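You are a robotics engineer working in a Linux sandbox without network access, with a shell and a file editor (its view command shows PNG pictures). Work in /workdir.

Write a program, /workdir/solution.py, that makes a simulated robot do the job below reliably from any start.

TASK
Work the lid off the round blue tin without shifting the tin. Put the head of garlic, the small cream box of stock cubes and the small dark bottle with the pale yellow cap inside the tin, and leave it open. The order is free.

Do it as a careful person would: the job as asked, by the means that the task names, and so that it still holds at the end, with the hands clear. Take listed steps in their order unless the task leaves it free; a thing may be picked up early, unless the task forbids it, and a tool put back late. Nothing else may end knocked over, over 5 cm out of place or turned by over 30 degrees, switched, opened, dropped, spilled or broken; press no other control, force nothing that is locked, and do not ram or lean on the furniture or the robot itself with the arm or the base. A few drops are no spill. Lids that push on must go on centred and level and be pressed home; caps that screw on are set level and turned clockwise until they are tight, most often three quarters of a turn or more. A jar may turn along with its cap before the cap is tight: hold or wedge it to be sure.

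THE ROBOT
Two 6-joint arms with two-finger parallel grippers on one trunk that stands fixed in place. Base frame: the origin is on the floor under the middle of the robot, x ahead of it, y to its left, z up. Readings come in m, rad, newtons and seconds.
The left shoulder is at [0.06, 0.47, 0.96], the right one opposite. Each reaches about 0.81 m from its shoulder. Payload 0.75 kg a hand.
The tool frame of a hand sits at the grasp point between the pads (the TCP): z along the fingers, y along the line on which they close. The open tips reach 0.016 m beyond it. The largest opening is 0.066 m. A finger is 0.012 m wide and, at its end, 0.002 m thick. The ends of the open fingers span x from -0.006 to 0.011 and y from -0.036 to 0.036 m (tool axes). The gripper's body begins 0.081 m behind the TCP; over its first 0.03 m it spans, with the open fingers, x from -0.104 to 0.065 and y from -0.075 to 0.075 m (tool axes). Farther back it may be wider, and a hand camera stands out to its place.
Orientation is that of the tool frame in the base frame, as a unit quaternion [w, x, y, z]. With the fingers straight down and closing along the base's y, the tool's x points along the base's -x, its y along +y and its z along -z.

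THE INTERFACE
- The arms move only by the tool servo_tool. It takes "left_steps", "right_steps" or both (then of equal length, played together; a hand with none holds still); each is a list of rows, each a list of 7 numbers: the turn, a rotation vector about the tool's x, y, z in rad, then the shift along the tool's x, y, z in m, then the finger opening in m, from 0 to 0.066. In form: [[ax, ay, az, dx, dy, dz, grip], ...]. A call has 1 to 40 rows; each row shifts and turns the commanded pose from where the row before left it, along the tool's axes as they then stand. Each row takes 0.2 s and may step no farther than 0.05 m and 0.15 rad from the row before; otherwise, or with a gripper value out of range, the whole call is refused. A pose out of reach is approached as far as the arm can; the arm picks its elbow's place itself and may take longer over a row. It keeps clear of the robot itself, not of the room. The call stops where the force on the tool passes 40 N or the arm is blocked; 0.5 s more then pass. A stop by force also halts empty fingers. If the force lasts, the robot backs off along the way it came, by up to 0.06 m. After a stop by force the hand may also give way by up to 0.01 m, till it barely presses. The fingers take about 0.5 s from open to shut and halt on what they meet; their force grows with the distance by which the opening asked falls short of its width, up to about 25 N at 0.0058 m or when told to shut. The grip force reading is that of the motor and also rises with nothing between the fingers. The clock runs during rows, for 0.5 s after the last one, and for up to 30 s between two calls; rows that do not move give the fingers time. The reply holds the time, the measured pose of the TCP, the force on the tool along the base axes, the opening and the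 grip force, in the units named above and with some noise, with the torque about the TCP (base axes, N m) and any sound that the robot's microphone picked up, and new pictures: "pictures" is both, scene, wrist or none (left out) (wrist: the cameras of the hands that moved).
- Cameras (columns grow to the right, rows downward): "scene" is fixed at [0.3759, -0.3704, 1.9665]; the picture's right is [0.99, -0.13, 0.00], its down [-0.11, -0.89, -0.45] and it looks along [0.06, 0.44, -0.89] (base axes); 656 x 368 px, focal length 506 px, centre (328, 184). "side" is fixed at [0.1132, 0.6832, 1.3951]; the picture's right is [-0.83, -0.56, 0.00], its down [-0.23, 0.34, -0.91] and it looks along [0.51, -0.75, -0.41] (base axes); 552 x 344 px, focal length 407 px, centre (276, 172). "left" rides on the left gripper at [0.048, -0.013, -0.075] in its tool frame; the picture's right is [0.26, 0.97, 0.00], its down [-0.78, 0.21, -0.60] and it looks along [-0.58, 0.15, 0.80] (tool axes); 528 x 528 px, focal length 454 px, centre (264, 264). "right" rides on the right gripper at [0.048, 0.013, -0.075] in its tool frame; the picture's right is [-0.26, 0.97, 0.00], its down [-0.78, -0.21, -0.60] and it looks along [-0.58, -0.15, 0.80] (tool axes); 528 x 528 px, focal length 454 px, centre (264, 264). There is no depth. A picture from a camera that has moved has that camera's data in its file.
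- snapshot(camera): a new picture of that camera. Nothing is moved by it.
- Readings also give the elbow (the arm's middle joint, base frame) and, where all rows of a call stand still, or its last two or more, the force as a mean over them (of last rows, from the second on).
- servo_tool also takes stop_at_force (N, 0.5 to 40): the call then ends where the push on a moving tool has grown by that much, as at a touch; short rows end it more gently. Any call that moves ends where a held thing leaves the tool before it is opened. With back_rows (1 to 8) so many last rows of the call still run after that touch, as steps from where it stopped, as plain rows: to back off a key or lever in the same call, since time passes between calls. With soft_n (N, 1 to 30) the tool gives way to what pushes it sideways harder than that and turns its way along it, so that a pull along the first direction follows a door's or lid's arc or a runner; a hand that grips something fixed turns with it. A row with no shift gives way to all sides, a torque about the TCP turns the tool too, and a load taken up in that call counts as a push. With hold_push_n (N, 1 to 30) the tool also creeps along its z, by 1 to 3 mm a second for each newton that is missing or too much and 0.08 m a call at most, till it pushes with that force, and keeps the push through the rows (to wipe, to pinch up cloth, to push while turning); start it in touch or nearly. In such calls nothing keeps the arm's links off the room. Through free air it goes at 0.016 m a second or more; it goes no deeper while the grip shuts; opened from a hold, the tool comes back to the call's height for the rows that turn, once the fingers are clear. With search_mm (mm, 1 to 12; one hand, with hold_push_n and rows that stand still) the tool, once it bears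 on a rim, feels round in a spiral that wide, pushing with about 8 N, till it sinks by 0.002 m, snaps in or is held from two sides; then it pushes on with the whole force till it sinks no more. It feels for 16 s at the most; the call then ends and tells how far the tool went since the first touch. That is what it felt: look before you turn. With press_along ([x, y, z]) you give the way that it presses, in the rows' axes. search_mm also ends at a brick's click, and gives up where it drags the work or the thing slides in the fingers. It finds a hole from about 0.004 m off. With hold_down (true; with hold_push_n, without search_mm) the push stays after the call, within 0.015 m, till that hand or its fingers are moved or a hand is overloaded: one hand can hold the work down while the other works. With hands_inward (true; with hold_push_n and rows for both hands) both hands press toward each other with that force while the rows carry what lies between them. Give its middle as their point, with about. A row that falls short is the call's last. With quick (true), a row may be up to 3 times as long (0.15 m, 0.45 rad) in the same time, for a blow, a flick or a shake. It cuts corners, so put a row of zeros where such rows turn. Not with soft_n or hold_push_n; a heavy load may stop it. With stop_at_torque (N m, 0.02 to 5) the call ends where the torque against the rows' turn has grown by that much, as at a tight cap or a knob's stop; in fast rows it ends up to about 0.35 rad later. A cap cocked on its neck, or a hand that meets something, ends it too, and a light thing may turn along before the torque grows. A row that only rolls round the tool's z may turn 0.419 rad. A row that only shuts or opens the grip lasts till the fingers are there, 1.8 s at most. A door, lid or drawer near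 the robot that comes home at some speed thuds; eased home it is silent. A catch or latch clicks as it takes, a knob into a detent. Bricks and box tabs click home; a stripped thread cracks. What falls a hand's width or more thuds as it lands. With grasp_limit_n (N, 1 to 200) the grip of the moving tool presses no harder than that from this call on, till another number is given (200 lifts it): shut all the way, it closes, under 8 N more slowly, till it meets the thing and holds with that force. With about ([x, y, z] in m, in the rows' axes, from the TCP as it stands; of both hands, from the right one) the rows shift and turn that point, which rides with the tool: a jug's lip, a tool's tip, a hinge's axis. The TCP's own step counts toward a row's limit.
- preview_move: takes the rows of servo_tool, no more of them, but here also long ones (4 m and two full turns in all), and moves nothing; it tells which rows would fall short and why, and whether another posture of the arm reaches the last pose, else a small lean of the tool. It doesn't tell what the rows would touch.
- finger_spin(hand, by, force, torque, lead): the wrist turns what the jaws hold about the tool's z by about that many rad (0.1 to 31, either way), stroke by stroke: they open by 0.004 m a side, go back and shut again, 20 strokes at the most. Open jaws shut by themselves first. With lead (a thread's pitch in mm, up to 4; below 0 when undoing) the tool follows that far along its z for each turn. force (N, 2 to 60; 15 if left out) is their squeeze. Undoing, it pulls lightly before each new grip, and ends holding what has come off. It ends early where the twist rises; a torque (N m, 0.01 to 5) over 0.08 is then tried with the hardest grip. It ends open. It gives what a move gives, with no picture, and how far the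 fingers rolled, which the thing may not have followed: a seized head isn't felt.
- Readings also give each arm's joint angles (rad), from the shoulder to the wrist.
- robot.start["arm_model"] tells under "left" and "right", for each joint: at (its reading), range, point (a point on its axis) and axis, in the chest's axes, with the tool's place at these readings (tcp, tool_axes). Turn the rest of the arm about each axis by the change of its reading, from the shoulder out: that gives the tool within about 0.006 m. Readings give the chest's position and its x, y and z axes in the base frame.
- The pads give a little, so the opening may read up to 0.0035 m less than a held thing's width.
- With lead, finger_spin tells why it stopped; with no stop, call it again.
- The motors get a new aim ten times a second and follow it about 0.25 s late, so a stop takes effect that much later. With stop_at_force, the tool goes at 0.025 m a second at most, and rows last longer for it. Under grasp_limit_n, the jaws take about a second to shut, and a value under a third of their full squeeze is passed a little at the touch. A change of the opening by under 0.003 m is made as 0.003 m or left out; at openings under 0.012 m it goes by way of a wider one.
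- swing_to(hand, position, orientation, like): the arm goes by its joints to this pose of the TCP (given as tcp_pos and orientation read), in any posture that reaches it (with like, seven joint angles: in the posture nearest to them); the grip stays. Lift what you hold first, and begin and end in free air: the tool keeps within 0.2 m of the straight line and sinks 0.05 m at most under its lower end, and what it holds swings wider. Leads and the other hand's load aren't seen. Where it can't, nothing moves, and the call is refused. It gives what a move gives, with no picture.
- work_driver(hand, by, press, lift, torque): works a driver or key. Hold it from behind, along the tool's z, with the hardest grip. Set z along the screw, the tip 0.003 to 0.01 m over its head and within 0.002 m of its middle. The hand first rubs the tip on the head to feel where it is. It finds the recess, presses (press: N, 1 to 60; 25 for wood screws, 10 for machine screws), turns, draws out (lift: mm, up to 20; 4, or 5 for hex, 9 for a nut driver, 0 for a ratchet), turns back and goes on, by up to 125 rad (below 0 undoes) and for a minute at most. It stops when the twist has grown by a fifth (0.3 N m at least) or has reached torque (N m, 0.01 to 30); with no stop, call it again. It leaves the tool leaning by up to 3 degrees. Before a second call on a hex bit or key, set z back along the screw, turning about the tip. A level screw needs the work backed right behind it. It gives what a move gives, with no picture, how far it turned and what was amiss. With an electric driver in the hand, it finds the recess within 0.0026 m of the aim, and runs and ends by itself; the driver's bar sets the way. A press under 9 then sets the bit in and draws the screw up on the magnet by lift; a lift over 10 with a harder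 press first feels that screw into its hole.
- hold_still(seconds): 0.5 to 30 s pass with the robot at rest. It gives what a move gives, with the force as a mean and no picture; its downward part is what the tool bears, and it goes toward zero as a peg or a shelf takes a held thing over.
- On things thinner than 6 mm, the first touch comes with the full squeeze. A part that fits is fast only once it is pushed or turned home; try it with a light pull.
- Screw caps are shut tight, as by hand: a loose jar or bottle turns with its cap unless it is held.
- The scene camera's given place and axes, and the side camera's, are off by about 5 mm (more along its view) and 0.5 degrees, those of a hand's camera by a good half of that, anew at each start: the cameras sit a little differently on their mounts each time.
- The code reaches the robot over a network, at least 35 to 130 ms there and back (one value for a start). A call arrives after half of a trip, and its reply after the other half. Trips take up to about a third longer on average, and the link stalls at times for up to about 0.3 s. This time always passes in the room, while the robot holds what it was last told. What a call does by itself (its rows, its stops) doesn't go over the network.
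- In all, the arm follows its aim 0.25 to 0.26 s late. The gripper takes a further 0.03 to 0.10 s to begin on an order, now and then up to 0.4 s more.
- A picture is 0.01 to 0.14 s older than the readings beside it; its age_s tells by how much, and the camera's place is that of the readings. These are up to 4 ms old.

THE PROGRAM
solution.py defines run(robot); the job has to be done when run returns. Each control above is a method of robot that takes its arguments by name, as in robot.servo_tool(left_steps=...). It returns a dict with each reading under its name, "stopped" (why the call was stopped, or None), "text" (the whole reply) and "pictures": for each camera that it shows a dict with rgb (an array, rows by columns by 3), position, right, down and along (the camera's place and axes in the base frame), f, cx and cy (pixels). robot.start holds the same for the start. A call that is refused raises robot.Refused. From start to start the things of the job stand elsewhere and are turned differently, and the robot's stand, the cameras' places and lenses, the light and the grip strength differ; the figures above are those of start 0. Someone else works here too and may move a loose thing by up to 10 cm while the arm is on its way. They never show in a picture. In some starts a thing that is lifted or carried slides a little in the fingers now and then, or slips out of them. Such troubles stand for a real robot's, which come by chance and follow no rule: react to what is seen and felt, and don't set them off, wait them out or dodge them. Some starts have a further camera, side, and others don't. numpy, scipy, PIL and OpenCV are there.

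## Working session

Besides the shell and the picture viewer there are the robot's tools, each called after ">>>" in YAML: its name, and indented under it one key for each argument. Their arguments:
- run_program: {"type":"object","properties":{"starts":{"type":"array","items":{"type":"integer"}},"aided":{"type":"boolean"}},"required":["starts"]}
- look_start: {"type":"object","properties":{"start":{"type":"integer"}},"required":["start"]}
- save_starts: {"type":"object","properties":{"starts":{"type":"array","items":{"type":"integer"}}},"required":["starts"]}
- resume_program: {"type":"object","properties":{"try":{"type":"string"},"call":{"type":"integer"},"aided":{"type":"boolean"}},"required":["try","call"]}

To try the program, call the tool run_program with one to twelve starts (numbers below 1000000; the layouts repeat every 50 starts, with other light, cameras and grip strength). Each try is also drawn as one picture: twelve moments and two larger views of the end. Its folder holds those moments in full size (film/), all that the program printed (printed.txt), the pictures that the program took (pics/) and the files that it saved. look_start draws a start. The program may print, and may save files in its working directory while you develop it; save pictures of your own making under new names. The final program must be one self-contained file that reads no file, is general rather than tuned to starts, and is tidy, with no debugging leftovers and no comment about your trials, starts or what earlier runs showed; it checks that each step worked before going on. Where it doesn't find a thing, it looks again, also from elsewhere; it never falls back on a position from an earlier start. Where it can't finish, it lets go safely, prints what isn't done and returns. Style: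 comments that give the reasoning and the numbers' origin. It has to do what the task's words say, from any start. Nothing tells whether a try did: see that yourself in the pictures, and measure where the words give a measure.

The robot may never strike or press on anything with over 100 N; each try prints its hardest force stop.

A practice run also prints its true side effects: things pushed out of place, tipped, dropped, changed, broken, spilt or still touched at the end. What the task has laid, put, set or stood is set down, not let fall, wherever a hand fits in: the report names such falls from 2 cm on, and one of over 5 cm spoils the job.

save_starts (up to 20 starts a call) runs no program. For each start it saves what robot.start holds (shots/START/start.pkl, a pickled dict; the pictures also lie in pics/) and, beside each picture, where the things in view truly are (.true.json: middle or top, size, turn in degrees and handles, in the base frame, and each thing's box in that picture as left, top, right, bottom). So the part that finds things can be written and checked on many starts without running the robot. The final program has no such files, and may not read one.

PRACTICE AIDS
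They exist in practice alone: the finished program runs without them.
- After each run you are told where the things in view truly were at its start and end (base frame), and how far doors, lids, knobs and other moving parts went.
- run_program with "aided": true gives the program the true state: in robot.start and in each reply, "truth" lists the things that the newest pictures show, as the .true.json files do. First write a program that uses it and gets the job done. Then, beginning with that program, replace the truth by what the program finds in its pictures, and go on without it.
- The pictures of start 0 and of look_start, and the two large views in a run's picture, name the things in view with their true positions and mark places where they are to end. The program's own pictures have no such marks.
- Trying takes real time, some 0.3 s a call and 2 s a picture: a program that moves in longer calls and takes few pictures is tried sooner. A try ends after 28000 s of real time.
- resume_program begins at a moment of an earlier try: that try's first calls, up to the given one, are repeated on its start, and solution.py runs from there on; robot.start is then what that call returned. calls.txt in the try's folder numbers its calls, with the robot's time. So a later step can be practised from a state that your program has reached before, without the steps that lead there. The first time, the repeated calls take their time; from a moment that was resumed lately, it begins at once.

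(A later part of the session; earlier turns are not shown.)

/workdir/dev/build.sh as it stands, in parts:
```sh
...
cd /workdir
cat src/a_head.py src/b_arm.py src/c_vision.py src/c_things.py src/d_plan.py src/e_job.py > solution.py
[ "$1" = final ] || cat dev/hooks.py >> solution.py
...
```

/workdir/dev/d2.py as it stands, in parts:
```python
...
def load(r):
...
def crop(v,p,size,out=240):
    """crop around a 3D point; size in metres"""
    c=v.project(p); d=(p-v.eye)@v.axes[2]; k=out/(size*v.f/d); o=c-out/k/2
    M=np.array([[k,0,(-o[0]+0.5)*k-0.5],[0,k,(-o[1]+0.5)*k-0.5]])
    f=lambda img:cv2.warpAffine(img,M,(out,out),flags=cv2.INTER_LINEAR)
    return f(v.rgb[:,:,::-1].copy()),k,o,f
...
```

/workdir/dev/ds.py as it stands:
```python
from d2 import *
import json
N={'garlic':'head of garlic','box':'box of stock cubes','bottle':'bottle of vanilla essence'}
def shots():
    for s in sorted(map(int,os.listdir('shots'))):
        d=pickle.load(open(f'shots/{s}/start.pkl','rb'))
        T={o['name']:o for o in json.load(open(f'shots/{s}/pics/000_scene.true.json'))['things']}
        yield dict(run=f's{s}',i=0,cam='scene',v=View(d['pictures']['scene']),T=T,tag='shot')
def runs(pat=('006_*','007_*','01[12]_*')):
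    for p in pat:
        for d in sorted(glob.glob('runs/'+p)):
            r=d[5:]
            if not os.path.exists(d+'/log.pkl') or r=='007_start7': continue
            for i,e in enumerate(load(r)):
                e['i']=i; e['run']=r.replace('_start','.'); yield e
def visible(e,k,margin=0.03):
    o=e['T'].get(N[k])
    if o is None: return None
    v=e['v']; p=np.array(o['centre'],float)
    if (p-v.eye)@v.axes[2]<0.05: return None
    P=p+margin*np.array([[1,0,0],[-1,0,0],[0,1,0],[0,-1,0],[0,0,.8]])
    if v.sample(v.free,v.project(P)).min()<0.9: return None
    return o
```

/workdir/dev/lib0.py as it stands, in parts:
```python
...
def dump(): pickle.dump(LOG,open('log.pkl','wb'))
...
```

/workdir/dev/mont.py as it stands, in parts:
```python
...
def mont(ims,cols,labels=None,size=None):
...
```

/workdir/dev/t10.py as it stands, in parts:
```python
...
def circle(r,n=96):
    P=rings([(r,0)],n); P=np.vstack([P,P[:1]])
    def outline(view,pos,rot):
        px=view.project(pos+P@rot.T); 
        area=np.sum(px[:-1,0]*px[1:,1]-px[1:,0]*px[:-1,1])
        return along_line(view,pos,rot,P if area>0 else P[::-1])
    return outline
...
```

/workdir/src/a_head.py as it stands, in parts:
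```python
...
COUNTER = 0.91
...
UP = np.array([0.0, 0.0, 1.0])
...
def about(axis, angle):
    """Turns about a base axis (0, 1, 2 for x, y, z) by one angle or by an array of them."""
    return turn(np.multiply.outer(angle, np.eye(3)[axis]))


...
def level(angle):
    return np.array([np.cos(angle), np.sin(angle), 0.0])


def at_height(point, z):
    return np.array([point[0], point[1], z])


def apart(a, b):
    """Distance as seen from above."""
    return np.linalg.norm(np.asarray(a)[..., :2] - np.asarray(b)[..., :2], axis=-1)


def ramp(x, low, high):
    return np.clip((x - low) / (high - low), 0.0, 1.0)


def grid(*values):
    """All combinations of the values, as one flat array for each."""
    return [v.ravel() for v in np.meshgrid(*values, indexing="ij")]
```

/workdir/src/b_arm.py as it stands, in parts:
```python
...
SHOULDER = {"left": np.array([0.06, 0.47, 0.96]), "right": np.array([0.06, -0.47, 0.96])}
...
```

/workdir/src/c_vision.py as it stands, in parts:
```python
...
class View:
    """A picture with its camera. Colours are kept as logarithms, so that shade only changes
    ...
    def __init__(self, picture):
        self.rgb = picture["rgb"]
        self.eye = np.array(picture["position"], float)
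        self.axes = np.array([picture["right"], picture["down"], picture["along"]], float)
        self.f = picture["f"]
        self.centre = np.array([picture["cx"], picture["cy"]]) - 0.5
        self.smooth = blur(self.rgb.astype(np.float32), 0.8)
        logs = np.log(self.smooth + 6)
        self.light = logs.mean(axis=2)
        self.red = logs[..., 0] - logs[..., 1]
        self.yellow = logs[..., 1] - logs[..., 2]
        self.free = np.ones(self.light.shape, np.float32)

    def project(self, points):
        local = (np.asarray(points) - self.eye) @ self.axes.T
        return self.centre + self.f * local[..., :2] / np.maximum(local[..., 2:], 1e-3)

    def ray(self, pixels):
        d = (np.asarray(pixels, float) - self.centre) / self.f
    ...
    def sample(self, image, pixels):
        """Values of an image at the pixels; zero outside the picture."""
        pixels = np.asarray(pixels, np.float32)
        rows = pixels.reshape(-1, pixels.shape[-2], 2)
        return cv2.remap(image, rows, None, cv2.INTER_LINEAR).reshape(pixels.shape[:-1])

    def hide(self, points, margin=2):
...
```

View /workdir/dev/m.png

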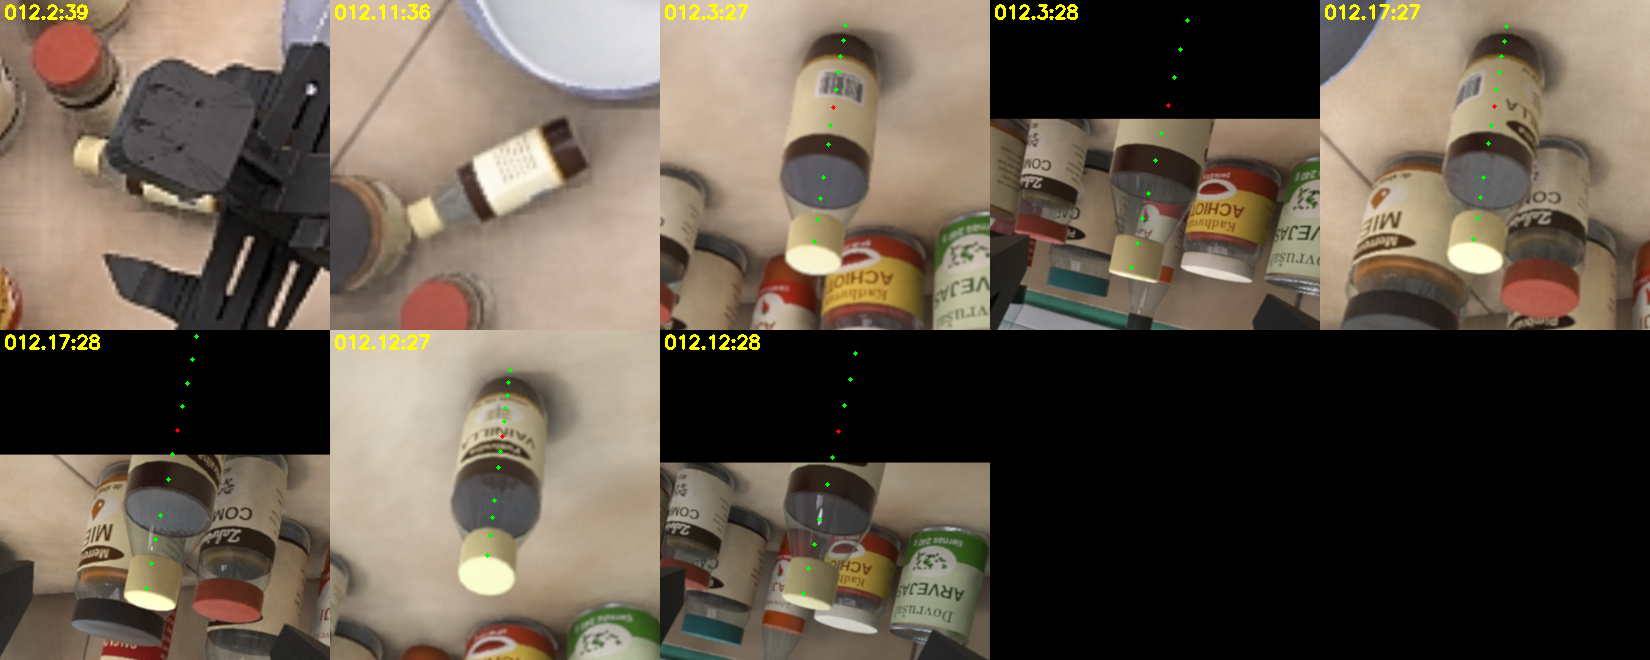

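```bash
cd /workdir && python - <<'E'
import re
s=open('src/c_vision.py').read()
s=s.replace('''        self.yellow = logs[..., 1] - logs[..., 2]
''','''        self.yellow = logs[..., 1] - logs[..., 2]
        self.warm = self.red + self.yellow
        self.white = logs[..., 2] - self.yellow
''')
s=s.replace('''        pixels = np.asarray(pixels, np.float32)
        rows = pixels.reshape(-1, pixels.shape[-2], 2)
        return cv2.remap(image, rows, None, cv2.INTER_LINEAR).reshape(pixels.shape[:-1])
''','''        flat = np.asarray(pixels, np.float32).reshape(-1, 2)
        rows = np.pad(flat, ((0, -len(flat) % 1024), (0, 0))).reshape(-1, 1024, 2)
        values = cv2.remap(image, rows, None, cv2.INTER_LINEAR).ravel()
        return values[:len(flat)].reshape(pixels.shape[:-1])

    def at(self, image, points):
        """Values of an image at points in space; NaN where they are out of sight."""
        pixels = self.project(points)
        return np.where(self.sample(self.free, pixels) > 0.99, self.sample(image, pixels), np.nan)

    def halo(self, centres, radius, count=12):
        """A ring round each centre, square to the line of sight: the outline of a ball."""
        sight = centres - self.eye
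        across = np.cross(sight, self.axes[0])
        across /= np.linalg.norm(across, axis=-1, keepdims=True)
        other = np.cross(sight, across) / np.linalg.norm(sight, axis=-1, keepdims=True)
        a = np.arange(count)[:, None] * 2 * np.pi / count
        return centres[:, None] + radius * (np.cos(a) * across[:, None] + np.sin(a) * other[:, None])
''')
open('src/c_vision.py','w').write(s)
E
cat > dev/det.py <<'E'
def share(values, low, high):
    """How far the values, on average, have come from low to high. Hidden ones count as 0.3."""
    return np.nan_to_num(ramp(values, low, high), nan=0.3).mean(axis=-1)

def placed(points, pos, heading):
    return pos[:, None] + np.asarray(points) @ np.swapaxes(about(2, heading), 1, 2)

def m_garlic(view, pos, heading):
    inner, outer = view.halo(pos, 0.016), view.halo(pos, 0.029)
    edge = share(view.at(view.white, inner) - view.at(view.white, outer), 0.03, 0.2)
    core = view.halo(pos, 0.008)
    plain = share(np.abs(view.at(view.white, core) - view.at(view.white, inner)), 0.35, 0.15)
    tint = share(np.abs(view.at(view.yellow, core) - 0.02) + np.abs(view.at(view.red, core) - 0.05), 0.3, 0.15)
    far = view.halo(pos, 0.042)
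    bare = share(np.minimum(view.at(view.warm, far) - view.at(view.warm, core) + 0.05, view.at(view.light, far) - view.at(view.light, core) + 0.7), 0.0, 0.08)
    return np.stack([edge, plain, tint, 0.5 + 0.5 * ramp(bare, 0.2, 0.7)])

def m_box(view, pos, heading, half=np.array([0.035, 0.015, 0.025])):
    top = np.array([[x, y, 1] for x in (-0.8, -0.4, 0, 0.4, 0.8) for y in (-1, 1)] + [[x, y, 1] for x in (-1, 1) for y in (-0.6, 0, 0.6)])
    out = 0.0035 * np.trunc(top) * [1, 1, 0]
    inner = view.at(view.white, placed(top * half - out, pos, heading))
    fall = inner - view.at(view.white, placed(top * half + out, pos, heading))
    edge = (2 * share(fall[:, :10], 0.02, 0.2) + share(fall[:, 10:], 0.02, 0.2)) / 3
    middle = placed([[x * half[0], 0, half[2]] for x in np.linspace(-0.7, 0.7, 10)], pos, heading)
    ink = share(inner[:, :10] - view.at(view.white, middle), 0.0, 0.1)
    edge_pts = placed(top * half - out, pos, heading)
    tint = share(np.abs(view.at(view.yellow, edge_pts) - 0.06) + np.abs(view.at(view.red, edge_pts) - 0.05), 0.35, 0.2)
    far = placed(top * half + 6 * out, pos, heading)
    bare = share(np.minimum(view.at(view.warm, far) - 0.02, view.at(view.light, far) - view.at(view.light, edge_pts) + 0.9), 0.0, 0.08)
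    return np.stack([edge, 0.7 + 0.3 * ramp(ink, 0.1, 0.5), tint, 0.5 + 0.5 * ramp(bare, 0.2, 0.7)])

def m_bottle(view, pos, heading):
    cap, fill = pos + 0.049 * UP, pos + 0.017 * UP
    inner, outer = view.halo(cap, 0.0065), view.halo(cap, 0.016)
    capness = view.light + 1.5 * np.minimum(view.yellow, 0.4) - 2 * np.abs(view.red - 0.07)
    edge = share(view.at(capness, inner) - view.at(capness, outer), 0.05, 0.35)
    tint = share(np.abs(view.at(view.yellow, inner) - 0.28) + np.abs(view.at(view.red, inner) - 0.07), 0.45, 0.25)
    ring = view.halo(fill, 0.0135)
    dark = view.at(view.light, ring)
    body = share(view.at(view.light, inner) - dark, 0.3, 0.7)
    rim = share(view.at(view.light, view.halo(fill, 0.026)) - dark, 0.1, 0.5)
    return np.stack([edge, tint, ramp(body, 0.1, 0.6), 0.3 + 0.7 * ramp(rim, 0.1, 0.6)])

M = {'garlic': (m_garlic, 0.023, [0.0]), 'box': (m_box, 0.025, np.arange(0, np.pi, np.pi / 12)), 'bottle': (m_bottle, 0.055, [0.0])}

def search(view, k, around, radius, floor=COUNTER, count=5):
    match, height, headings = M[k]
    steps = np.arange(-radius, radius + 1e-6, 0.005)
    dx, dy = grid(steps, steps)
    pos = np.c_[around[0] + dx, around[1] + dy, np.full(len(dx), floor + height)]
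    pos = pos[(np.hypot(dx, dy) <= radius) & (np.abs(pos[:, 0] - 0.53) < 0.3)]
    scores = np.array([match(view, pos, np.full(len(pos), h)).prod(axis=0) for h in headings])
    best, heading, found = scores.max(axis=0), np.asarray(headings)[scores.argmax(axis=0)], []
    for _ in range(count):
        i = np.argmax(best)
        p, h = pos[i], heading[i]
        best[apart(pos, p) < 0.03] = -1
        for _ in range(2):
            fine = np.arange(-0.006, 0.0061, 0.0015)
            dx, dy, dh = grid(fine, fine, np.arange(-0.2, 0.21, 0.05) if len(headings) > 1 else [0.0])
            P = p + np.c_[dx, dy, 0 * dx]
            parts = match(view, P, h + dh); s = parts.prod(axis=0)
            w = np.exp((s - s.max()) / 0.04); w /= w.sum()
            p, h = w @ P, h + w @ dh
        found.append((s.max(), p, h, parts[:, s.argmax()]))
    return sorted(found, key=lambda f: -f[0])
E
cat > dev/t19.py <<'E'
from ds import *
exec(open('dev/det.py').read())
ks=sys.argv[1].split(',')
E=list(shots())
for k in ks:
    R=[];t0=time.time()
    for e in E:
        o=e['T'].get(N[k])
        if o is None: continue
        tin=np.array(e['T']['lid']['centre']); c=np.array(o['centre'])
        F=search(e['v'],k,tin,0.45)
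        t=[f for f in F if apart(f[1],c)<0.03]; f=[f for f in F if apart(f[1],c)>0.05]
        R.append((t[0][0] if t else 0,f[0][0],e['run'],t[0][3] if t else None,f[0][3],f[0][1]-tin))
    print(k,len(R),'true pct',np.percentile([r[0] for r in R],[0,5,25,50]).round(2),'false pct',np.percentile([r[1] for r in R],[50,75,95,100]).round(2),f'{(time.time()-t0)/len(R):.2f}s')
    for r in sorted(R,key=lambda r:r[0]-r[1])[:7]: print('  ',r[2],round(r[0],2),r[3] if r[3] is None else r[3].round(2),'false',round(r[1],2),r[4].round(2),r[5][:2].round(2))
E
python dev/t19.py garlic,bottle,box
```

```text
Traceback (most recent call last):
  File "/workdir/dev/t19.py", line 10, in <module>
    tin=np.array(e['T']['lid']['centre']); c=np.array(o['centre'])
                 ~~~~~~^^^^^^^
KeyError: 'lid'
```

```bash
cd /workdir && sed -i "s/e\['T'\]\['lid'\]\['centre'\]/(e['T'].get('biscuit tin') or e['T']['lid'])['centre']/" dev/t19.py && python dev/t19.py garlic,bottle,box
```

```text
garlic 60 true pct [0.72 1.   1.   1.  ] false pct [0.75 0.8  0.92 0.97] 0.14s
   s106 0.72 [0.79 0.91 1.   1.  ] false 0.78 [0.78 1.   1.   1.  ] [ 0.3  -0.07]
   s102 1.0 [1. 1. 1. 1.] false 0.97 [0.98 0.99 1.   1.  ] [-0.19 -0.27]
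   s66 1.0 [1. 1. 1. 1.] false 0.94 [0.96 1.   0.98 1.  ] [-0.18  0.21]
   s59 1.0 [1. 1. 1. 1.] false 0.93 [1.   1.   1.   0.93] [ 0.31 -0.15]
   s65 1.0 [1. 1. 1. 1.] false 0.92 [0.95 0.99 0.98 1.  ] [-0.22  0.22]
   s7 1.0 [1. 1. 1. 1.] false 0.87 [0.89 1.   1.   0.99] [-0.13  0.31]
   s50 1.0 [1. 1. 1. 1.] false 0.85 [0.9  0.95 1.   1.  ] [-0.09  0.22]
bottle 60 true pct [0.57 0.77 0.94 1.  ] false pct [0.33 0.48 0.75 0.97] 0.13s
   s106 1.0 [1. 1. 1. 1.] false 0.97 [0.97 1.   1.   0.99] [ 0.32 -0.08]
   s118 0.57 [0.67 0.87 0.98 1.  ] false 0.53 [0.81 0.72 0.98 0.92] [ 0.31 -0.08]
   s52 1.0 [1. 1. 1. 1.] false 0.9 [0.91 0.99 1.   1.  ] [ 0.32 -0.08]
   s19 1.0 [1. 1. 1. 1.] false 0.82 [1.   0.82 1.   1.  ] [ 0.28 -0.11]
   s14 1.0 [1. 1. 1. 1.] false 0.74 [0.88 0.88 1.   0.96] [ 0.32 -0.07]
   s3 0.93 [0.93 1.   1.   1.  ] false 0.65 [0.9  0.75 1.   0.97] [ 0.31 -0.07]
   s114 1.0 [1. 1. 1. 1.] false 0.71 [0.72 0.98 1.   1.  ] [-0.14 -0.28]
box 60 true pct [0.8  0.98 1.   1.  ] false pct [0.77 0.92 0.99 1.  ] 1.67s
   s6 1.0 [1. 1. 1. 1.] false 1.0 [1. 1. 1. 1.] [ 0.17 -0.28]
   s110 1.0 [1. 1. 1. 1.] false 1.0 [1. 1. 1. 1.] [ 0.18 -0.29]
   s10 1.0 [1. 1. 1. 1.] false 0.99 [1.   0.99 1.   1.  ] [ 0.17 -0.28]
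   s114 1.0 [1. 1. 1. 1.] false 0.99 [1.   0.99 1.   1.  ] [ 0.21 -0.29]
   s64 1.0 [1. 1. 1. 1.] false 0.99 [0.99 1.   1.   1.  ] [ 0.17 -0.28]
   s53 1.0 [1. 1. 1. 1.] false 0.99 [1.   0.99 1.   1.  ] [ 0.21 -0.28]
   s2 1.0 [1. 1. 1. 1.] false 0.98 [1.   0.98 1.   1.  ] [ 0.2  -0.32]
```

```bash
cd /workdir && cat > dev/t20.py <<'E'
from ds import *
E={e['run']:e for e in shots()}
ims=[];lab=[]
for r,d,z in [('s102',(-.19,-.27),.933),('s66',(-.18,.21),.933),('s59',(.31,-.15),.933),('s65',(-.22,.22),.933),('s7',(-.13,.31),.933),('s106',(.32,-.08),.965),('s52',(.32,-.08),.965),('s114',(-.14,-.28),.965),('s6',(.17,-.28),.96),('s110',(.18,-.29),.96),('s114',(.21,-.29),.96),('s2',(.2,-.32),.96)]:
    e=E[r]; tin=np.array((e['T'].get('biscuit tin') or e['T']['lid'])['centre'])
    ims.append(crop(e['v'],at_height(tin[:2]+d,z),0.2,220)[0]); lab.append(r)
cv2.imwrite('dev/m.png',mont(ims,6,lab))
E
python dev/t20.py
```

```text
(no output)
```

View /workdir/dev/m.png

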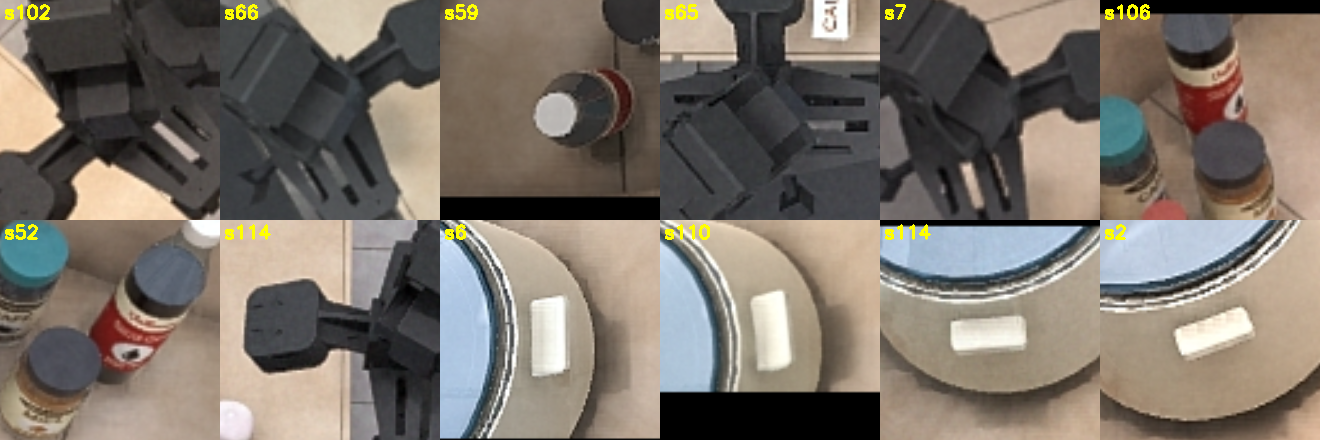

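```bash
cd /workdir && python - <<'E'
s=open('src/c_vision.py').read()
s=s.replace('''        self.light = logs.mean(axis=2)
        self.red = logs[..., 0] - logs[..., 1]
        self.yellow = logs[..., 1] - logs[..., 2]
        self.warm = self.red + self.yellow
        self.white = logs[..., 2] - self.yellow
''','''        self.red = logs[..., 0] - logs[..., 1]
        self.yellow = logs[..., 1] - logs[..., 2]
        self.warm = self.red + self.yellow
        # Light is counted from that of the beige counter, which fills much of any picture.
        beige = logs[..., 0][(self.warm > 0.1) & (self.warm < 0.5)]
        usual = float(np.percentile(beige if beige.size > 1000 else logs, 70))
        self.light = logs[..., 0] - usual
        self.white = logs[..., 2] - self.yellow - usual
''')
open('src/c_vision.py','w').write(s)
s=open('dev/det.py').read()
s=s.replace('''    return np.stack([edge, plain, tint, 0.5''','''    lit = share(view.at(view.light, core), -0.9, -0.5)
    return np.stack([edge, plain, tint * lit, 0.5''')
s=s.replace("0.35, 0.15)\n    tint = share(np.abs(view.at(view.yellow, core)","0.3, 0.12)\n    tint = share(np.abs(view.at(view.yellow, core)")
s=s.replace('''np.linspace(-0.7, 0.7, 10)], pos, heading)
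    ink = share(inner[:, :10] - view.at(view.white, middle), 0.0, 0.1)''','''np.linspace(-0.6, 0.6, 12)], pos, heading)
    ink = share(np.abs(np.diff(view.at(view.white, middle))), 0.02, 0.1)''')
s=s.replace('''0.7 + 0.3 * ramp(ink, 0.1, 0.5), tint,''','''0.7 + 0.3 * ramp(ink, 0.05, 0.4), tint * share(view.at(view.light, edge_pts), -0.9, -0.5),''')
s=s.replace('''np.stack([edge, tint, ramp(body''','''np.stack([edge, tint * share(view.at(view.light, inner), -1.0, -0.6), ramp(body''')
open('dev/det.py','w').write(s)
E
cat > dev/t21.py <<'E'
from ds import *
exec(open('dev/det.py').read())
ks=sys.argv[1].split(',')
E=[e for e in runs() if e['cam'] in SHOULDER and e['width']>.06]
ims=[];lab=[]
for k in ks:
    R={}
    for e in E:
        o=visible(e,k)
        if o is None or (o['tilt']>20 and k!='garlic'): continue
        v=e['v']; c=np.array(o['centre']); d=np.linalg.norm(c-v.eye); inc=np.degrees(np.arccos((v.eye-c)[2]/d))
        if d>0.5 or (inc>62 and d>0.22): continue
        tin=o['foot_top_z'][0]>0.9125 or (k=='garlic' and c[2]>0.9345)
        if tin and (d<0.25 or inc>45 or apart(v.hand[0],c)>0.2): continue
        F=search(v,k,c,0.12,0.914 if tin else COUNTER,3)
        t=[f for f in F if apart(f[1],c)<0.02]; f=[f for f in F if apart(f[1],c)>0.04] or [(0,c,0,np.zeros(4))]
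        dh=np.degrees((t[0][2]-np.radians(o['yaw'])+np.pi/2)%np.pi-np.pi/2) if t and k=='box' else 0
        R.setdefault('tin' if tin else 'near' if d<0.22 else 'far' if d<0.33 else 'high',[]).append((t[0][0] if t else 0,f[0][0],f"{e['run']}:{e['i']}",t[0][3] if t else None,f[0][3],apart(t[0][1],c)*1000 if t else 99,abs(dh),e,c,f[0][1]))
    for g,Q in R.items():
        P=lambda i,p:np.percentile([r[i] for r in Q],p).round(2)
        print(k,g,len(Q),'true',P(0,[0,5,25,50]),'false',P(1,[50,95,100]),'err',P(5,[50,90,100]),'yaw',P(6,[50,100]))
        for r in sorted(Q,key=lambda r:r[0]-r[1])[:3]:
            if r[0]-r[1]<0.3 or r[0]<0.6:
                print('    ',r[2],round(r[0],2),r[3] if r[3] is None else r[3].round(2),'false',round(r[1],2),r[4].round(2))
                im,kk,oo,_=crop(r[7]['v'],r[8],0.22,240); u=(r[7]['v'].project(r[9])-oo)*kk; cv2.circle(im,(int(u[0]),int(u[1])),4,(0,0,255),-1); ims.append(im); lab.append(r[2])
if ims: cv2.imwrite('dev/m.png',mont(ims,7,lab))
E
python dev/t19.py garlic,bottle,box | cut -c1-130; python dev/t21.py garlic,box,bottle
```

```text
garlic 60 true pct [0. 1. 1. 1.] false pct [0.68 0.74 0.88 1.  ] 0.15s
   s106 0 None false 0.71 [0.77 0.94 0.99 1.  ] [0.36 0.21]
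   s59 1.0 [1. 1. 1. 1.] false 1.0 [1. 1. 1. 1.] [ 0.31 -0.15]
   s119 1.0 [1. 1. 1. 1.] false 0.93 [1.   1.   1.   0.93] [ 0.34 -0.11]
   s4 1.0 [1. 1. 1. 1.] false 0.88 [1.   0.99 1.   0.88] [ 0.38 -0.06]
   s11 1.0 [1. 1. 1. 1.] false 0.88 [1.   1.   1.   0.88] [ 0.39 -0.14]
   s102 1.0 [1. 1. 1. 1.] false 0.82 [0.94 0.87 1.   1.  ] [-0.09  0.31]
   s50 1.0 [1. 1. 1. 1.] false 0.81 [0.88 0.92 1.   1.  ] [-0.09  0.22]
bottle 60 true pct [0.53 0.68 0.87 0.98] false pct [0.24 0.36 0.52 0.77] 0.12s
   s19 1.0 [1. 1. 1. 1.] false 0.77 [1.   0.81 0.95 1.  ] [ 0.28 -0.11]
   s116 0.77 [0.77 1.   1.   1.  ] false 0.52 [0.65 0.94 1.   0.85] [-0.14  0.42]
   s118 0.53 [0.62 0.86 1.   1.  ] false 0.24 [0.74 0.94 0.64 0.54] [ 0.08 -0.41]
   s113 0.78 [0.78 1.   1.   1.  ] false 0.46 [0.53 0.98 1.   0.89] [-0.14  0.38]
   s108 0.55 [0.93 0.59 1.   1.  ] false 0.2 [0.78 0.79 0.53 0.61] [ 0.08 -0.37]
   s107 0.72 [0.72 1.   1.   1.  ] false 0.31 [0.59 1.   1.   0.53] [-0.12  0.28]
   s117 0.72 [0.72 1.   1.   1.  ] false 0.29 [0.7  1.   0.83 0.5 ] [0.24 0.  ]
box 60 true pct [0.8  0.98 1.   1.  ] false pct [0.7  0.7  0.74 0.77] 1.78s
   s118 0.85 [1.   1.   1.   0.85] false 0.7 [1.  0.7 1.  1. ] [ 0.21 -0.26]
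   s111 0.8 [0.81 1.   1.   0.99] false 0.61 [0.63 1.   1.   0.97] [0.33 0.2 ]
   s64 1.0 [1. 1. 1. 1.] false 0.77 [0.77 1.   1.   1.  ] [ 0.17 -0.29]
   s14 1.0 [1. 1. 1. 1.] false 0.77 [0.88 1.   0.87 1.  ] [0.33 0.21]
   s53 1.0 [1. 1. 1. 1.] false 0.76 [0.82 0.93 1.   1.  ] [ 0.21 -0.27]
   s15 0.93 [0.93 1.   1.   1.  ] false 0.67 [0.68 1.   0.98 1.  ] [0.32 0.21]
   s114 1.0 [1. 1. 1. 1.] false 0.74 [0.75 1.   0.99 1.  ] [ 0.24 -0.3 ]Traceback (most recent call last):
  File "/workdir/dev/t21.py", line 4, in <module>
    E=[e for e in runs() if e['cam'] in SHOULDER and e['width']>.06]
                                                     ~^^^^^^^^^
KeyError: 'width'
```

View /workdir/dev/m.png

```text
The path /workdir/dev/m.png does not exist. Please provide a valid path.
```

```bash
cd /workdir && cat > dev/t21.py <<'E'
from ds import *
exec(open('dev/det.py').read())
ks=sys.argv[1].split(',')
R={}
for e in runs():
    if e['cam'] not in SHOULDER or e['last'][e['cam']+'_width']<.06: continue
    for k in ks:
        o=visible(e,k)
        if o is None or (o['tilt']>20 and k!='garlic'): continue
        v=e['v']; c=np.array(o['centre']); d=np.linalg.norm(c-v.eye); inc=np.degrees(np.arccos((v.eye-c)[2]/d))
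        if d>0.5 or (inc>58 and d>0.22): continue
        tin=o['foot_top_z'][0]>0.9125 or (k=='garlic' and c[2]>0.9345)
        if tin and (d<0.25 or inc>45 or apart(v.hand[0],c)>0.2): continue
        F=search(v,k,c,0.10,0.914 if tin else COUNTER,3)
        t=[f for f in F if apart(f[1],c)<0.02]; f=[f for f in F if apart(f[1],c)>0.04] or [(0,c,0,np.zeros(4))]
        dh=np.degrees((t[0][2]-np.radians(o['yaw'])+np.pi/2)%np.pi-np.pi/2) if t and k=='box' else 0
        im,kk,oo,_=crop(v,c,0.2,200)
        for p,col in ((f[0][1],(0,0,255)),(t[0][1] if t else f[0][1],(0,255,0))):
            u=(v.project(p)-oo)*kk; cv2.circle(im,(int(u[0]),int(u[1])),3,col,-1)
        R.setdefault((k,'tin' if tin else 'near' if d<0.22 else 'far' if d<0.33 else 'high'),[]).append((t[0][0] if t else 0,f[0][0],f"{e['run']}:{e['i']}",t[0][3] if t else None,f[0][3],apart(t[0][1],c)*1000 if t else 99,abs(dh),im))
ims=[];lab=[]
for g,Q in sorted(R.items()):
    P=lambda i,p:np.percentile([r[i] for r in Q],p).round(2)
    print(*g,len(Q),'true',P(0,[0,5,25,50]),'false',P(1,[50,95,100]),'err',P(5,[50,90,100]),'yaw',P(6,[50,100]))
    for r in sorted(Q,key=lambda r:r[0]-r[1])[:3]:
        if r[0]-r[1]<0.25 or r[0]<0.6:
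            print('    ',r[2],round(r[0],2),r[3] if r[3] is None else r[3].round(2),'false',round(r[1],2),r[4].round(2)); ims.append(r[7]); lab.append(r[2])
if ims: cv2.imwrite('dev/m.png',mont(ims,9,lab))
E
python dev/t21.py garlic,box,bottle
```

```text
bottle far 19 true [0.87 0.88 0.94 0.99] false [0.56 0.82 0.83] err [ 2.4   9.05 17.12] yaw [0. 0.]
     012.2:35 0.93 [0.93 1.   1.   1.  ] false 0.82 [0.82 1.   1.   1.  ]
     012.17:27 0.96 [0.96 1.   1.   1.  ] false 0.83 [0.87 1.   0.95 1.  ]
     012.11:32 1.0 [1. 1. 1. 1.] false 0.8 [0.84 1.   1.   0.95]
bottle high 32 true [0.   0.   0.34 0.93] false [0.51 0.7  0.94] err [ 8.14 99.   99.  ] yaw [0. 0.]
     012.14:6 0 None false 0.94 [0.94 1.   1.   1.  ]
     012.2:3 0 None false 0.66 [0.67 1.   1.   0.99]
     012.1:6 0 None false 0.62 [0.63 1.   1.   0.97]
bottle near 8 true [0.88 0.88 0.91 0.97] false [0.37 0.77 0.88] err [ 6.15  8.25 10.1 ] yaw [0. 0.]
     007.14:13 0.89 [0.89 1.   1.   1.  ] false 0.88 [0.96 1.   0.92 1.  ]
bottle tin 6 true [0.7  0.71 0.71 0.74] false [0.33 0.52 0.57] err [6.74 7.84 7.85] yaw [0. 0.]
     012.7:37 0.81 [0.83 1.   1.   0.97] false 0.57 [0.59 1.   1.   0.97]
box far 20 true [0.98 1.   1.   1.  ] false [0.   0.53 0.54] err [1.7  3.04 4.63] yaw [0.65 1.29]
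box high 17 true [0. 0. 0. 1.] false [0.08 0.71 0.76] err [18.27 99.   99.  ] yaw [ 0.35 16.54]
     012.14:6 0 None false 0.6 [0.6 1.  1.  1. ]
     012.3:3 0 None false 0.56 [0.56 1.   1.   1.  ]
     012.7:1 0 None false 0.32 [0.35 0.92 1.   1.  ]
box near 33 true [0.59 0.8  0.95 1.  ] false [0.   0.59 0.61] err [ 2.47  5.27 18.18] yaw [0.69 1.64]
     012.11:19 0.66 [0.88 1.   0.91 0.81] false 0.45 [0.48 0.97 1.   0.96]
     012.2:22 0.59 [0.72 1.   0.96 0.86] false 0.35 [0.39 0.91 0.98 1.  ]
box tin 37 true [0.45 0.48 0.5  0.5 ] false [0.33 0.54 0.65] err [0.99 1.62 2.05] yaw [0.57 2.2 ]
     012.2:33 0.5 [1.  1.  1.  0.5] false 0.65 [0.65 1.   1.   1.  ]
     012.12:25 0.55 [1.   1.   1.   0.55] false 0.56 [0.79 1.   0.92 0.76]
     012.1:30 0.55 [1.   1.   1.   0.55] false 0.54 [0.82 0.98 0.98 0.69]
garlic far 15 true [0.84 0.89 1.   1.  ] false [0.49 0.63 0.66] err [2.66 3.31 3.92] yaw [0. 0.]
garlic high 15 true [0.   0.   0.51 1.  ] false [0.33 0.56 0.59] err [ 2.18 99.   99.  ] yaw [0. 0.]
     012.17:9 0 None false 0.17 [0.36 0.85 0.57 0.99]
     012.17:8 0 None false 0.13 [0.35 0.88 0.54 0.78]
     007.17:6 0 None false 0.1 [0.36 1.   0.31 0.92]
garlic near 36 true [0.63 0.67 0.75 0.83] false [0.32 0.48 0.78] err [2.49 5.61 8.96] yaw [0. 0.]
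     011.4:4 0.79 [0.97 0.82 1.   1.  ] false 0.78 [0.78 1.   1.   1.  ]
     006.1:20 0.75 [0.91 0.83 1.   1.  ] false 0.53 [0.58 0.91 1.   1.  ]
garlic tin 19 true [0.   0.   0.   0.36] false [0.49 0.63 0.63] err [ 5.82 99.   99.  ] yaw [0. 0.]
     012.12:25 0 None false 0.63 [0.67 0.99 0.95 1.  ]
     012.9:25 0 None false 0.63 [0.63 0.99 1.   1.  ]
     012.7:37 0 None false 0.57 [0.57 1.   1.   1.  ]
```

View /workdir/dev/m.png

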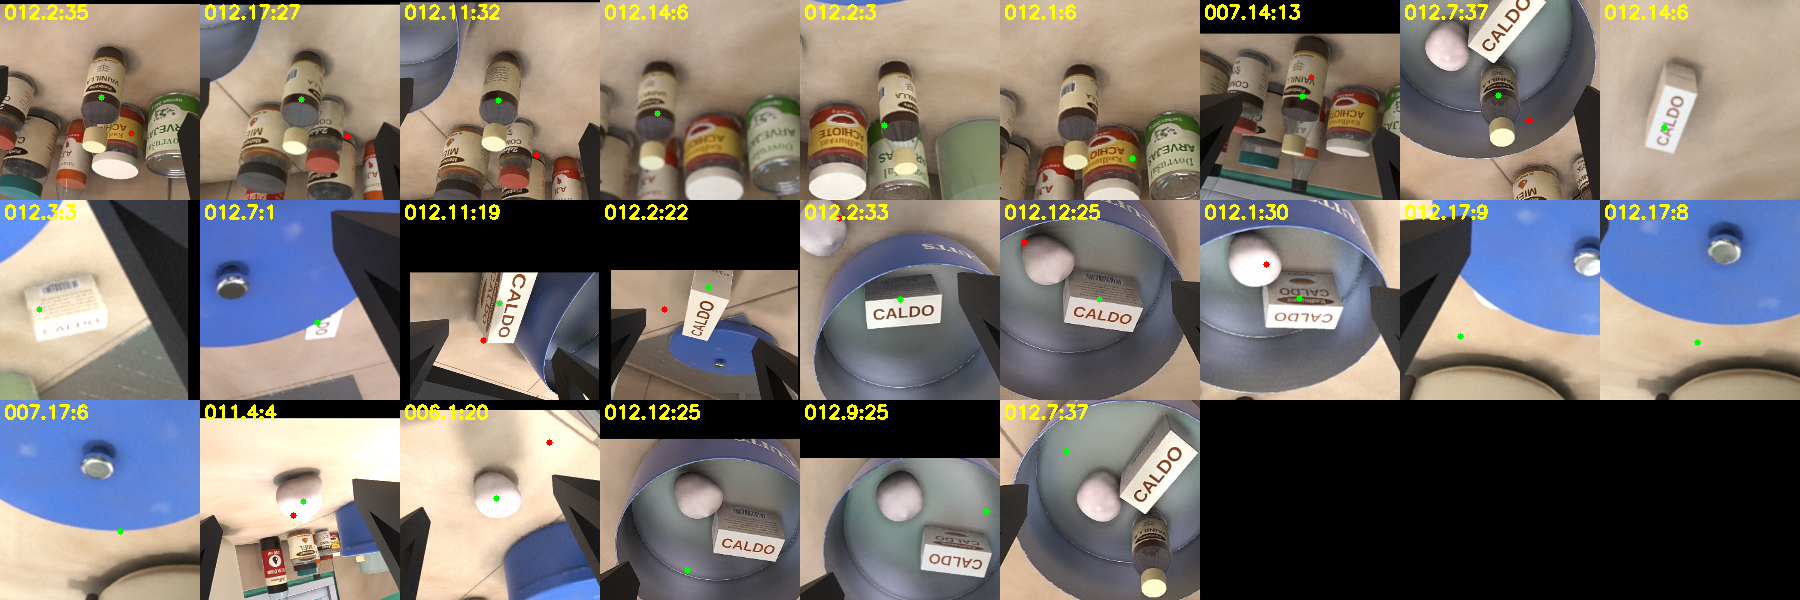

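```bash
cd /workdir && cat > dev/mkset.py <<'E'
from ds import *
S=[]
for e in runs(sys.argv[1:] or ('006_*','007_*','01[12]_*')):
    if e['cam'] not in SHOULDER or e['last'][e['cam']+'_width']<.06 or not np.any(e['offset']): continue
    if not e['run'].startswith('00') and e['i']<10 and e['i']!=4: continue
    for k in N:
        o=visible(e,k)
        if o is None or (o['tilt']>20 and k!='garlic'): continue
        v=e['v']; c=np.array(o['centre']); d=np.linalg.norm(c-v.eye); inc=np.degrees(np.arccos((v.eye-c)[2]/d))
        if d>0.5 or (inc>58 and d>0.22): continue
        tin=o['foot_top_z'][0]>0.9125 or (k=='garlic' and c[2]>0.9345)
        if tin and (d<0.25 or inc>45 or apart(v.hand[0],c)>0.2): continue
        t=(e['T'].get('biscuit tin') or e['T'].get('lid'))
        if not tin and t:
            line=np.linspace(c,v.eye,200); 
            if ((apart(line,t['centre'])<0.125)&(line[:,2]<1.0)).any(): continue
        S.append(dict(k=k,g='tin' if tin else 'near' if d<0.22 else 'far' if d<0.33 else 'high',name=f"{e['run']}:{e['i']}",o=o,inc=inc,
                      pic=dict(rgb=v.rgb,position=v.eye,right=v.axes[0],down=v.axes[1],along=v.axes[2],f=v.f,cx=v.centre[0]+.5,cy=v.centre[1]+.5),free=v.free.astype(np.uint8)))
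pickle.dump(S,open('dev/set.pkl','wb')); print(len(S))
E
cat > dev/t21.py <<'E'
from ds import *
exec(open('dev/det.py').read())
ks=sys.argv[1].split(',')
R={}
for s in pickle.load(open('dev/set.pkl','rb')):
    k=s['k']
    if k not in ks: continue
    v=View(s['pic']); v.free=s['free'].astype(np.float32); o=s['o']; c=np.array(o['centre'])
    F=search(v,k,c,0.08,0.914 if s['g']=='tin' else COUNTER,3)
    t=[f for f in F if apart(f[1],c)<0.02]; f=[f for f in F if apart(f[1],c)>0.03] or [(0,c,0,np.zeros(4))]
    dh=np.degrees((t[0][2]-np.radians(o['yaw'])+np.pi/2)%np.pi-np.pi/2) if t and k=='box' else 0
    im,kk,oo,_=crop(v,c,0.16,200)
    for p,col in ((f[0][1],(0,0,255)),(t[0][1] if t else f[0][1],(0,255,0))):
        u=(v.project(p)-oo)*kk; cv2.circle(im,(int(u[0]),int(u[1])),3,col,-1)
    d=(c-v.eye)*[1,1,0]; d/=np.linalg.norm(d); err=(t[0][1]-c)*1000 if t else np.full(3,np.nan)
    R.setdefault((k,s['g']),[]).append((t[0][0] if t else 0,f[0][0],s['name'],t[0][3] if t else None,f[0][3],err@d,abs(np.cross(d,err)[2]),abs(dh),im,s['inc']))
ims=[];lab=[]
for g,Q in sorted(R.items()):
    P=lambda i,p,n=2:np.nanpercentile([r[i] for r in Q],p).round(n)
    print(*g,len(Q),'true',P(0,[0,5,25,50]),'false',P(1,[50,95,100]),'depth',P(5,[0,10,50,90,100],1),'side',P(6,[50,90,100],1),'yaw',P(7,[100],1))
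    for r in sorted(Q,key=lambda r:r[0]-r[1])[:3]+sorted(Q,key=lambda r:-abs(np.nan_to_num(r[5])))[:1]:
        if r[0]-r[1]<0.25 or r[0]<0.6 or abs(r[5])>7:
            print('    ',r[2],round(r[0],2),r[3] if r[3] is None else r[3].round(2),'false',round(r[1],2),r[4].round(2),'depth',round(r[5],1),'inc',round(r[9])); ims.append(r[8]); lab.append(r[2])
if ims: cv2.imwrite('dev/m.png',mont(ims,9,lab))
E
python - <<'E'
s=open('/workdir/dev/det.py').read()
a=s.index('def m_garlic'); b=s.index('def m_box')
s=s[:a]+'''def on_counter(view, ring, inside):
    if inside: return np.ones(len(ring))
    return 0.5 + 0.5 * ramp(share(np.minimum(view.at(view.warm, ring), 0.2 * view.at(view.light, ring) + 0.25), 0.02, 0.1), 0.2, 0.7)

def m_garlic(view, pos, heading, inside):
    core, inner, outer = (view.halo(pos, r) for r in (0.008, 0.0175, 0.028))
    hue = view.red + 0.3 * view.yellow if inside else -view.yellow
    fall = view.at(hue, inner) - view.at(hue, outer)
    fall += 0.25 * np.clip(view.at(view.light, inner) - view.at(view.light, outer), 0.0, 0.2)
    edge = share(fall, 0.015, 0.07)
    plain = share(np.abs(view.at(view.warm, core) - view.at(view.warm, inner)) + 0.15 * np.abs(view.at(view.light, core) - view.at(view.light, inner)), 0.12, 0.05)
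    tint = share(np.abs(view.at(view.yellow, core) - 0.02) + np.abs(view.at(view.red, core) - 0.05), 0.3, 0.15)
    lit = share(view.at(view.light, core), -1.0, -0.6)
    return np.stack([edge, plain, tint * lit, on_counter(view, view.halo(pos, 0.042), inside)])

'''+s[b:]
s=s.replace("def m_box(view, pos, heading, half","def m_box(view, pos, heading, inside, half")
a=s.index('    far = placed(top * half + 6'); b=s.index('M = {')
s=s[:a]+'''    return np.stack([edge, 0.7 + 0.3 * ramp(ink, 0.05, 0.4), tint * share(view.at(view.light, edge_pts), -1.0, -0.6), on_counter(view, placed(top * half + 6 * out, pos, heading), inside)])

def m_bottle(view, pos, heading, inside):
    cap, fill = pos + 0.049 * UP, pos + 0.018 * UP
    inner, outer = view.halo(cap, 0.0075), view.halo(cap, 0.015)
    capness = view.light + 1.5 * np.minimum(view.yellow, 0.4) - 2 * np.abs(view.red - 0.07)
    edge = share(view.at(capness, inner) - view.at(capness, outer), 0.05, 0.3)
    tint = share(np.abs(view.at(view.yellow, inner) - 0.25) + np.abs(view.at(view.red, inner) - 0.07), 0.5, 0.3)
    lit = view.at(view.light, inner)
    dark = view.at(view.light, view.halo(fill, 0.013))
    body = share(lit - dark, 0.3, 0.7)
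    rim = share(view.at(view.light, view.halo(fill, 0.025)) - dark, 0.1, 0.5)
    toward = view.eye - pos
    facing = np.arctan2(toward[:, 1], toward[:, 0])
    def band(z):
        return view.at(view.light, placed([0.019 * level(a) + z * UP for a in np.linspace(-0.8, 0.8, 7)], pos, facing))
    bands = share(band(0.006) - band(0.014), 0.1, 0.6)
    if not inside: bands = (bands + share(band(-0.032) - band(-0.042), 0.1, 0.6)) / 2
    slant = ramp(np.hypot(toward[:, 0], toward[:, 1]) / np.abs(toward[:, 2]), 0.25, 0.6) * (np.linalg.norm(toward, axis=1) < 0.6)
    return np.stack([edge, tint * share(lit, -1.2, -0.8), ramp(body, 0.1, 0.6) * (0.4 + 0.6 * ramp(rim, 0.1, 0.6)), 1 - 0.5 * slant * ramp(bands, 0.7, 0.1)])

'''+s[b:]
s=s.replace("np.full(len(pos), h))","np.full(len(pos), h), floor > COUNTER)").replace("match(view, P, h + dh)","match(view, P, h + dh, floor > COUNTER)")
open('/workdir/dev/det.py','w').write(s)
E
python dev/mkset.py && python dev/t19.py garlic,bottle | cut -c1-130 | grep -v "^   s.* 1.0 \[" ; python dev/t21.py garlic,box,bottle
```

```text
213
garlic 60 true pct [0.6  0.85 1.   1.  ] false pct [0.61 0.67 0.98 1.  ] 0.17s
   s106 0.6 [0.92 0.68 1.   0.97] false 0.68 [0.68 1.   1.   1.  ] [0.39 0.14]
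   s13 0.99 [1.   0.99 1.   1.  ] false 0.98 [0.98 1.   1.   1.  ] [ 0.36 -0.02]
bottle 60 true pct [0.61 0.73 0.89 0.98] false pct [0.26 0.36 0.59 0.88] 0.16s
   s116 0.82 [0.82 1.   1.   1.  ] false 0.54 [0.64 0.97 0.87 1.  ] [-0.14  0.42]
   s2 0.98 [0.98 1.   1.   1.  ] false 0.67 [0.67 1.   1.   1.  ] [-0.2 -0.3]
   s113 0.83 [0.83 1.   1.   1.  ] false 0.44 [0.5  1.   0.89 1.  ] [-0.14  0.38]
   s118 0.61 [0.61 1.   1.   1.  ] false 0.22 [0.71 1.   0.31 1.  ] [ 0.08 -0.41]
bottle far 19 true [0.87 0.91 0.95 0.99] false [0.32 0.46 0.46] depth [-11.8  -5.7  -1.3   0.3  10.4] side [0.8 3.1 4.1] yaw [0.]
     006.1:13 0.87 [0.92 1.   1.   0.95] false 0.32 [0.68 0.91 0.67 0.77] depth -11.8 inc 55
     006.1:13 0.87 [0.92 1.   1.   0.95] false 0.32 [0.68 0.91 0.67 0.77] depth -11.8 inc 55
bottle high 12 true [0.31 0.59 0.83 0.99] false [0.24 0.36 0.38] depth [-5.9 -5.1 -3.3 -1.4 -0.1] side [2.6 4.3 4.4] yaw [0.]
     007.17:6 0.31 [0.53 0.59 1.   1.  ] false 0.13 [0.44 1.   0.57 0.5 ] depth -4.4 inc 49
bottle near 8 true [0.6  0.71 0.92 0.96] false [0.38 0.51 0.57] depth [-12.8  -9.8  -5.5   0.3   1.3] side [1.2 1.8 2.2] yaw [0.]
     006.2:13 0.6 [0.72 1.   0.88 0.95] false 0.38 [0.54 1.   0.91 0.79] depth -7.4 inc 75
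     007.14:13 0.92 [0.95 1.   0.97 1.  ] false 0.57 [0.77 1.   0.97 0.76] depth -8.6 inc 68
     007.8:13 0.91 [0.91 1.   1.   1.  ] false 0.4 [0.8  1.   0.74 0.67] depth -12.8 inc 71
     007.8:13 0.91 [0.91 1.   1.   1.  ] false 0.4 [0.8  1.   0.74 0.67] depth -12.8 inc 71
bottle tin 6 true [0.57 0.59 0.64 0.66] false [0.2  0.28 0.3 ] depth [-6.7 -6.  -4.5 -2.9 -2.3] side [0.7 1.9 2. ] yaw [0.]
     012.17:32 0.57 [0.75 1.   0.8  0.95] false 0.16 [0.41 1.   0.76 0.5 ] depth -5.0 inc 44
box far 19 true [1. 1. 1. 1.] false [0.55 0.63 0.63] depth [-3.3 -2.9 -1.2  1.1  1.2] side [0.9 1.8 3.3] yaw [1.3]
box near 32 true [0.59 0.91 0.98 1.  ] false [0.45 0.59 0.64] depth [-17.4  -3.9  -1.3   1.3   3.1] side [1.2 3.6 5.1] yaw [2.3]
     012.2:22 0.59 [0.69 1.   1.   0.86] false 0.35 [0.39 0.9  0.98 1.  ] depth -17.4 inc 49
     012.2:22 0.59 [0.69 1.   1.   0.86] false 0.35 [0.39 0.9  0.98 1.  ] depth -17.4 inc 49
box tin 37 true [0.91 0.96 1.   1.  ] false [0.67 0.78 0.87] depth [-1.6 -1.4 -0.7 -0.   0.3] side [0.3 1.  1.8] yaw [1.6]
     012.14:42 1.0 [1. 1. 1. 1.] false 0.87 [0.87 1.   1.   1.  ] depth -0.5 inc 29
     011.0:30 1.0 [1. 1. 1. 1.] false 0.8 [0.81 1.   0.99 1.  ] depth -0.2 inc 27
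     012.7:37 1.0 [1. 1. 1. 1.] false 0.78 [0.78 1.   1.   1.  ] depth -0.4 inc 21
garlic far 15 true [0.61 0.67 0.94 0.99] false [0.35 0.42 0.43] depth [-0.8  0.2  1.1  2.   2.5] side [0.7 2.1 2.3] yaw [0.]
garlic high 10 true [0.65 0.78 0.98 1.  ] false [0.24 0.48 0.51] depth [-0.   0.8  1.9  2.4  3.7] side [0.5 1.7 2.3] yaw [0.]
garlic near 36 true [0.57 0.61 0.85 0.93] false [0.26 0.4  0.64] depth [-8.6 -5.5 -1.5  1.7  5. ] side [1.  3.3 5. ] yaw [0.]
     011.4:4 0.72 [0.9 0.8 1.  1. ] false 0.64 [0.74 0.86 1.   1.  ] depth 5.0 inc 74
     007.17:22 0.57 [1.   0.94 0.92 0.66] false 0.26 [0.34 1.   1.   0.76] depth -2.5 inc 35
     007.18:22 0.94 [0.97 0.97 1.   1.  ] false 0 [0. 0. 0. 0.] depth -8.6 inc 34
garlic tin 19 true [0.56 0.63 0.79 0.85] false [0.52 0.71 0.73] depth [-4.1 -1.7  1.   2.9  3.8] side [0.7 2.5 4.2] yaw [0.]
     012.1:30 0.56 [0.8 0.7 1.  1. ] false 0.71 [0.87 0.82 1.   1.  ] depth -4.1 inc 37
     012.6:25 0.69 [1.   0.69 1.   1.  ] false 0.52 [0.63 0.86 0.96 1.  ] depth -1.8 inc 19
     012.14:35 0.83 [1.   0.83 1.   1.  ] false 0.64 [0.75 0.85 1.   1.  ] depth 1.5 inc 25
     012.1:30 0.56 [0.8 0.7 1.  1. ] false 0.71 [0.87 0.82 1.   1.  ] depth -4.1 inc 37
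```

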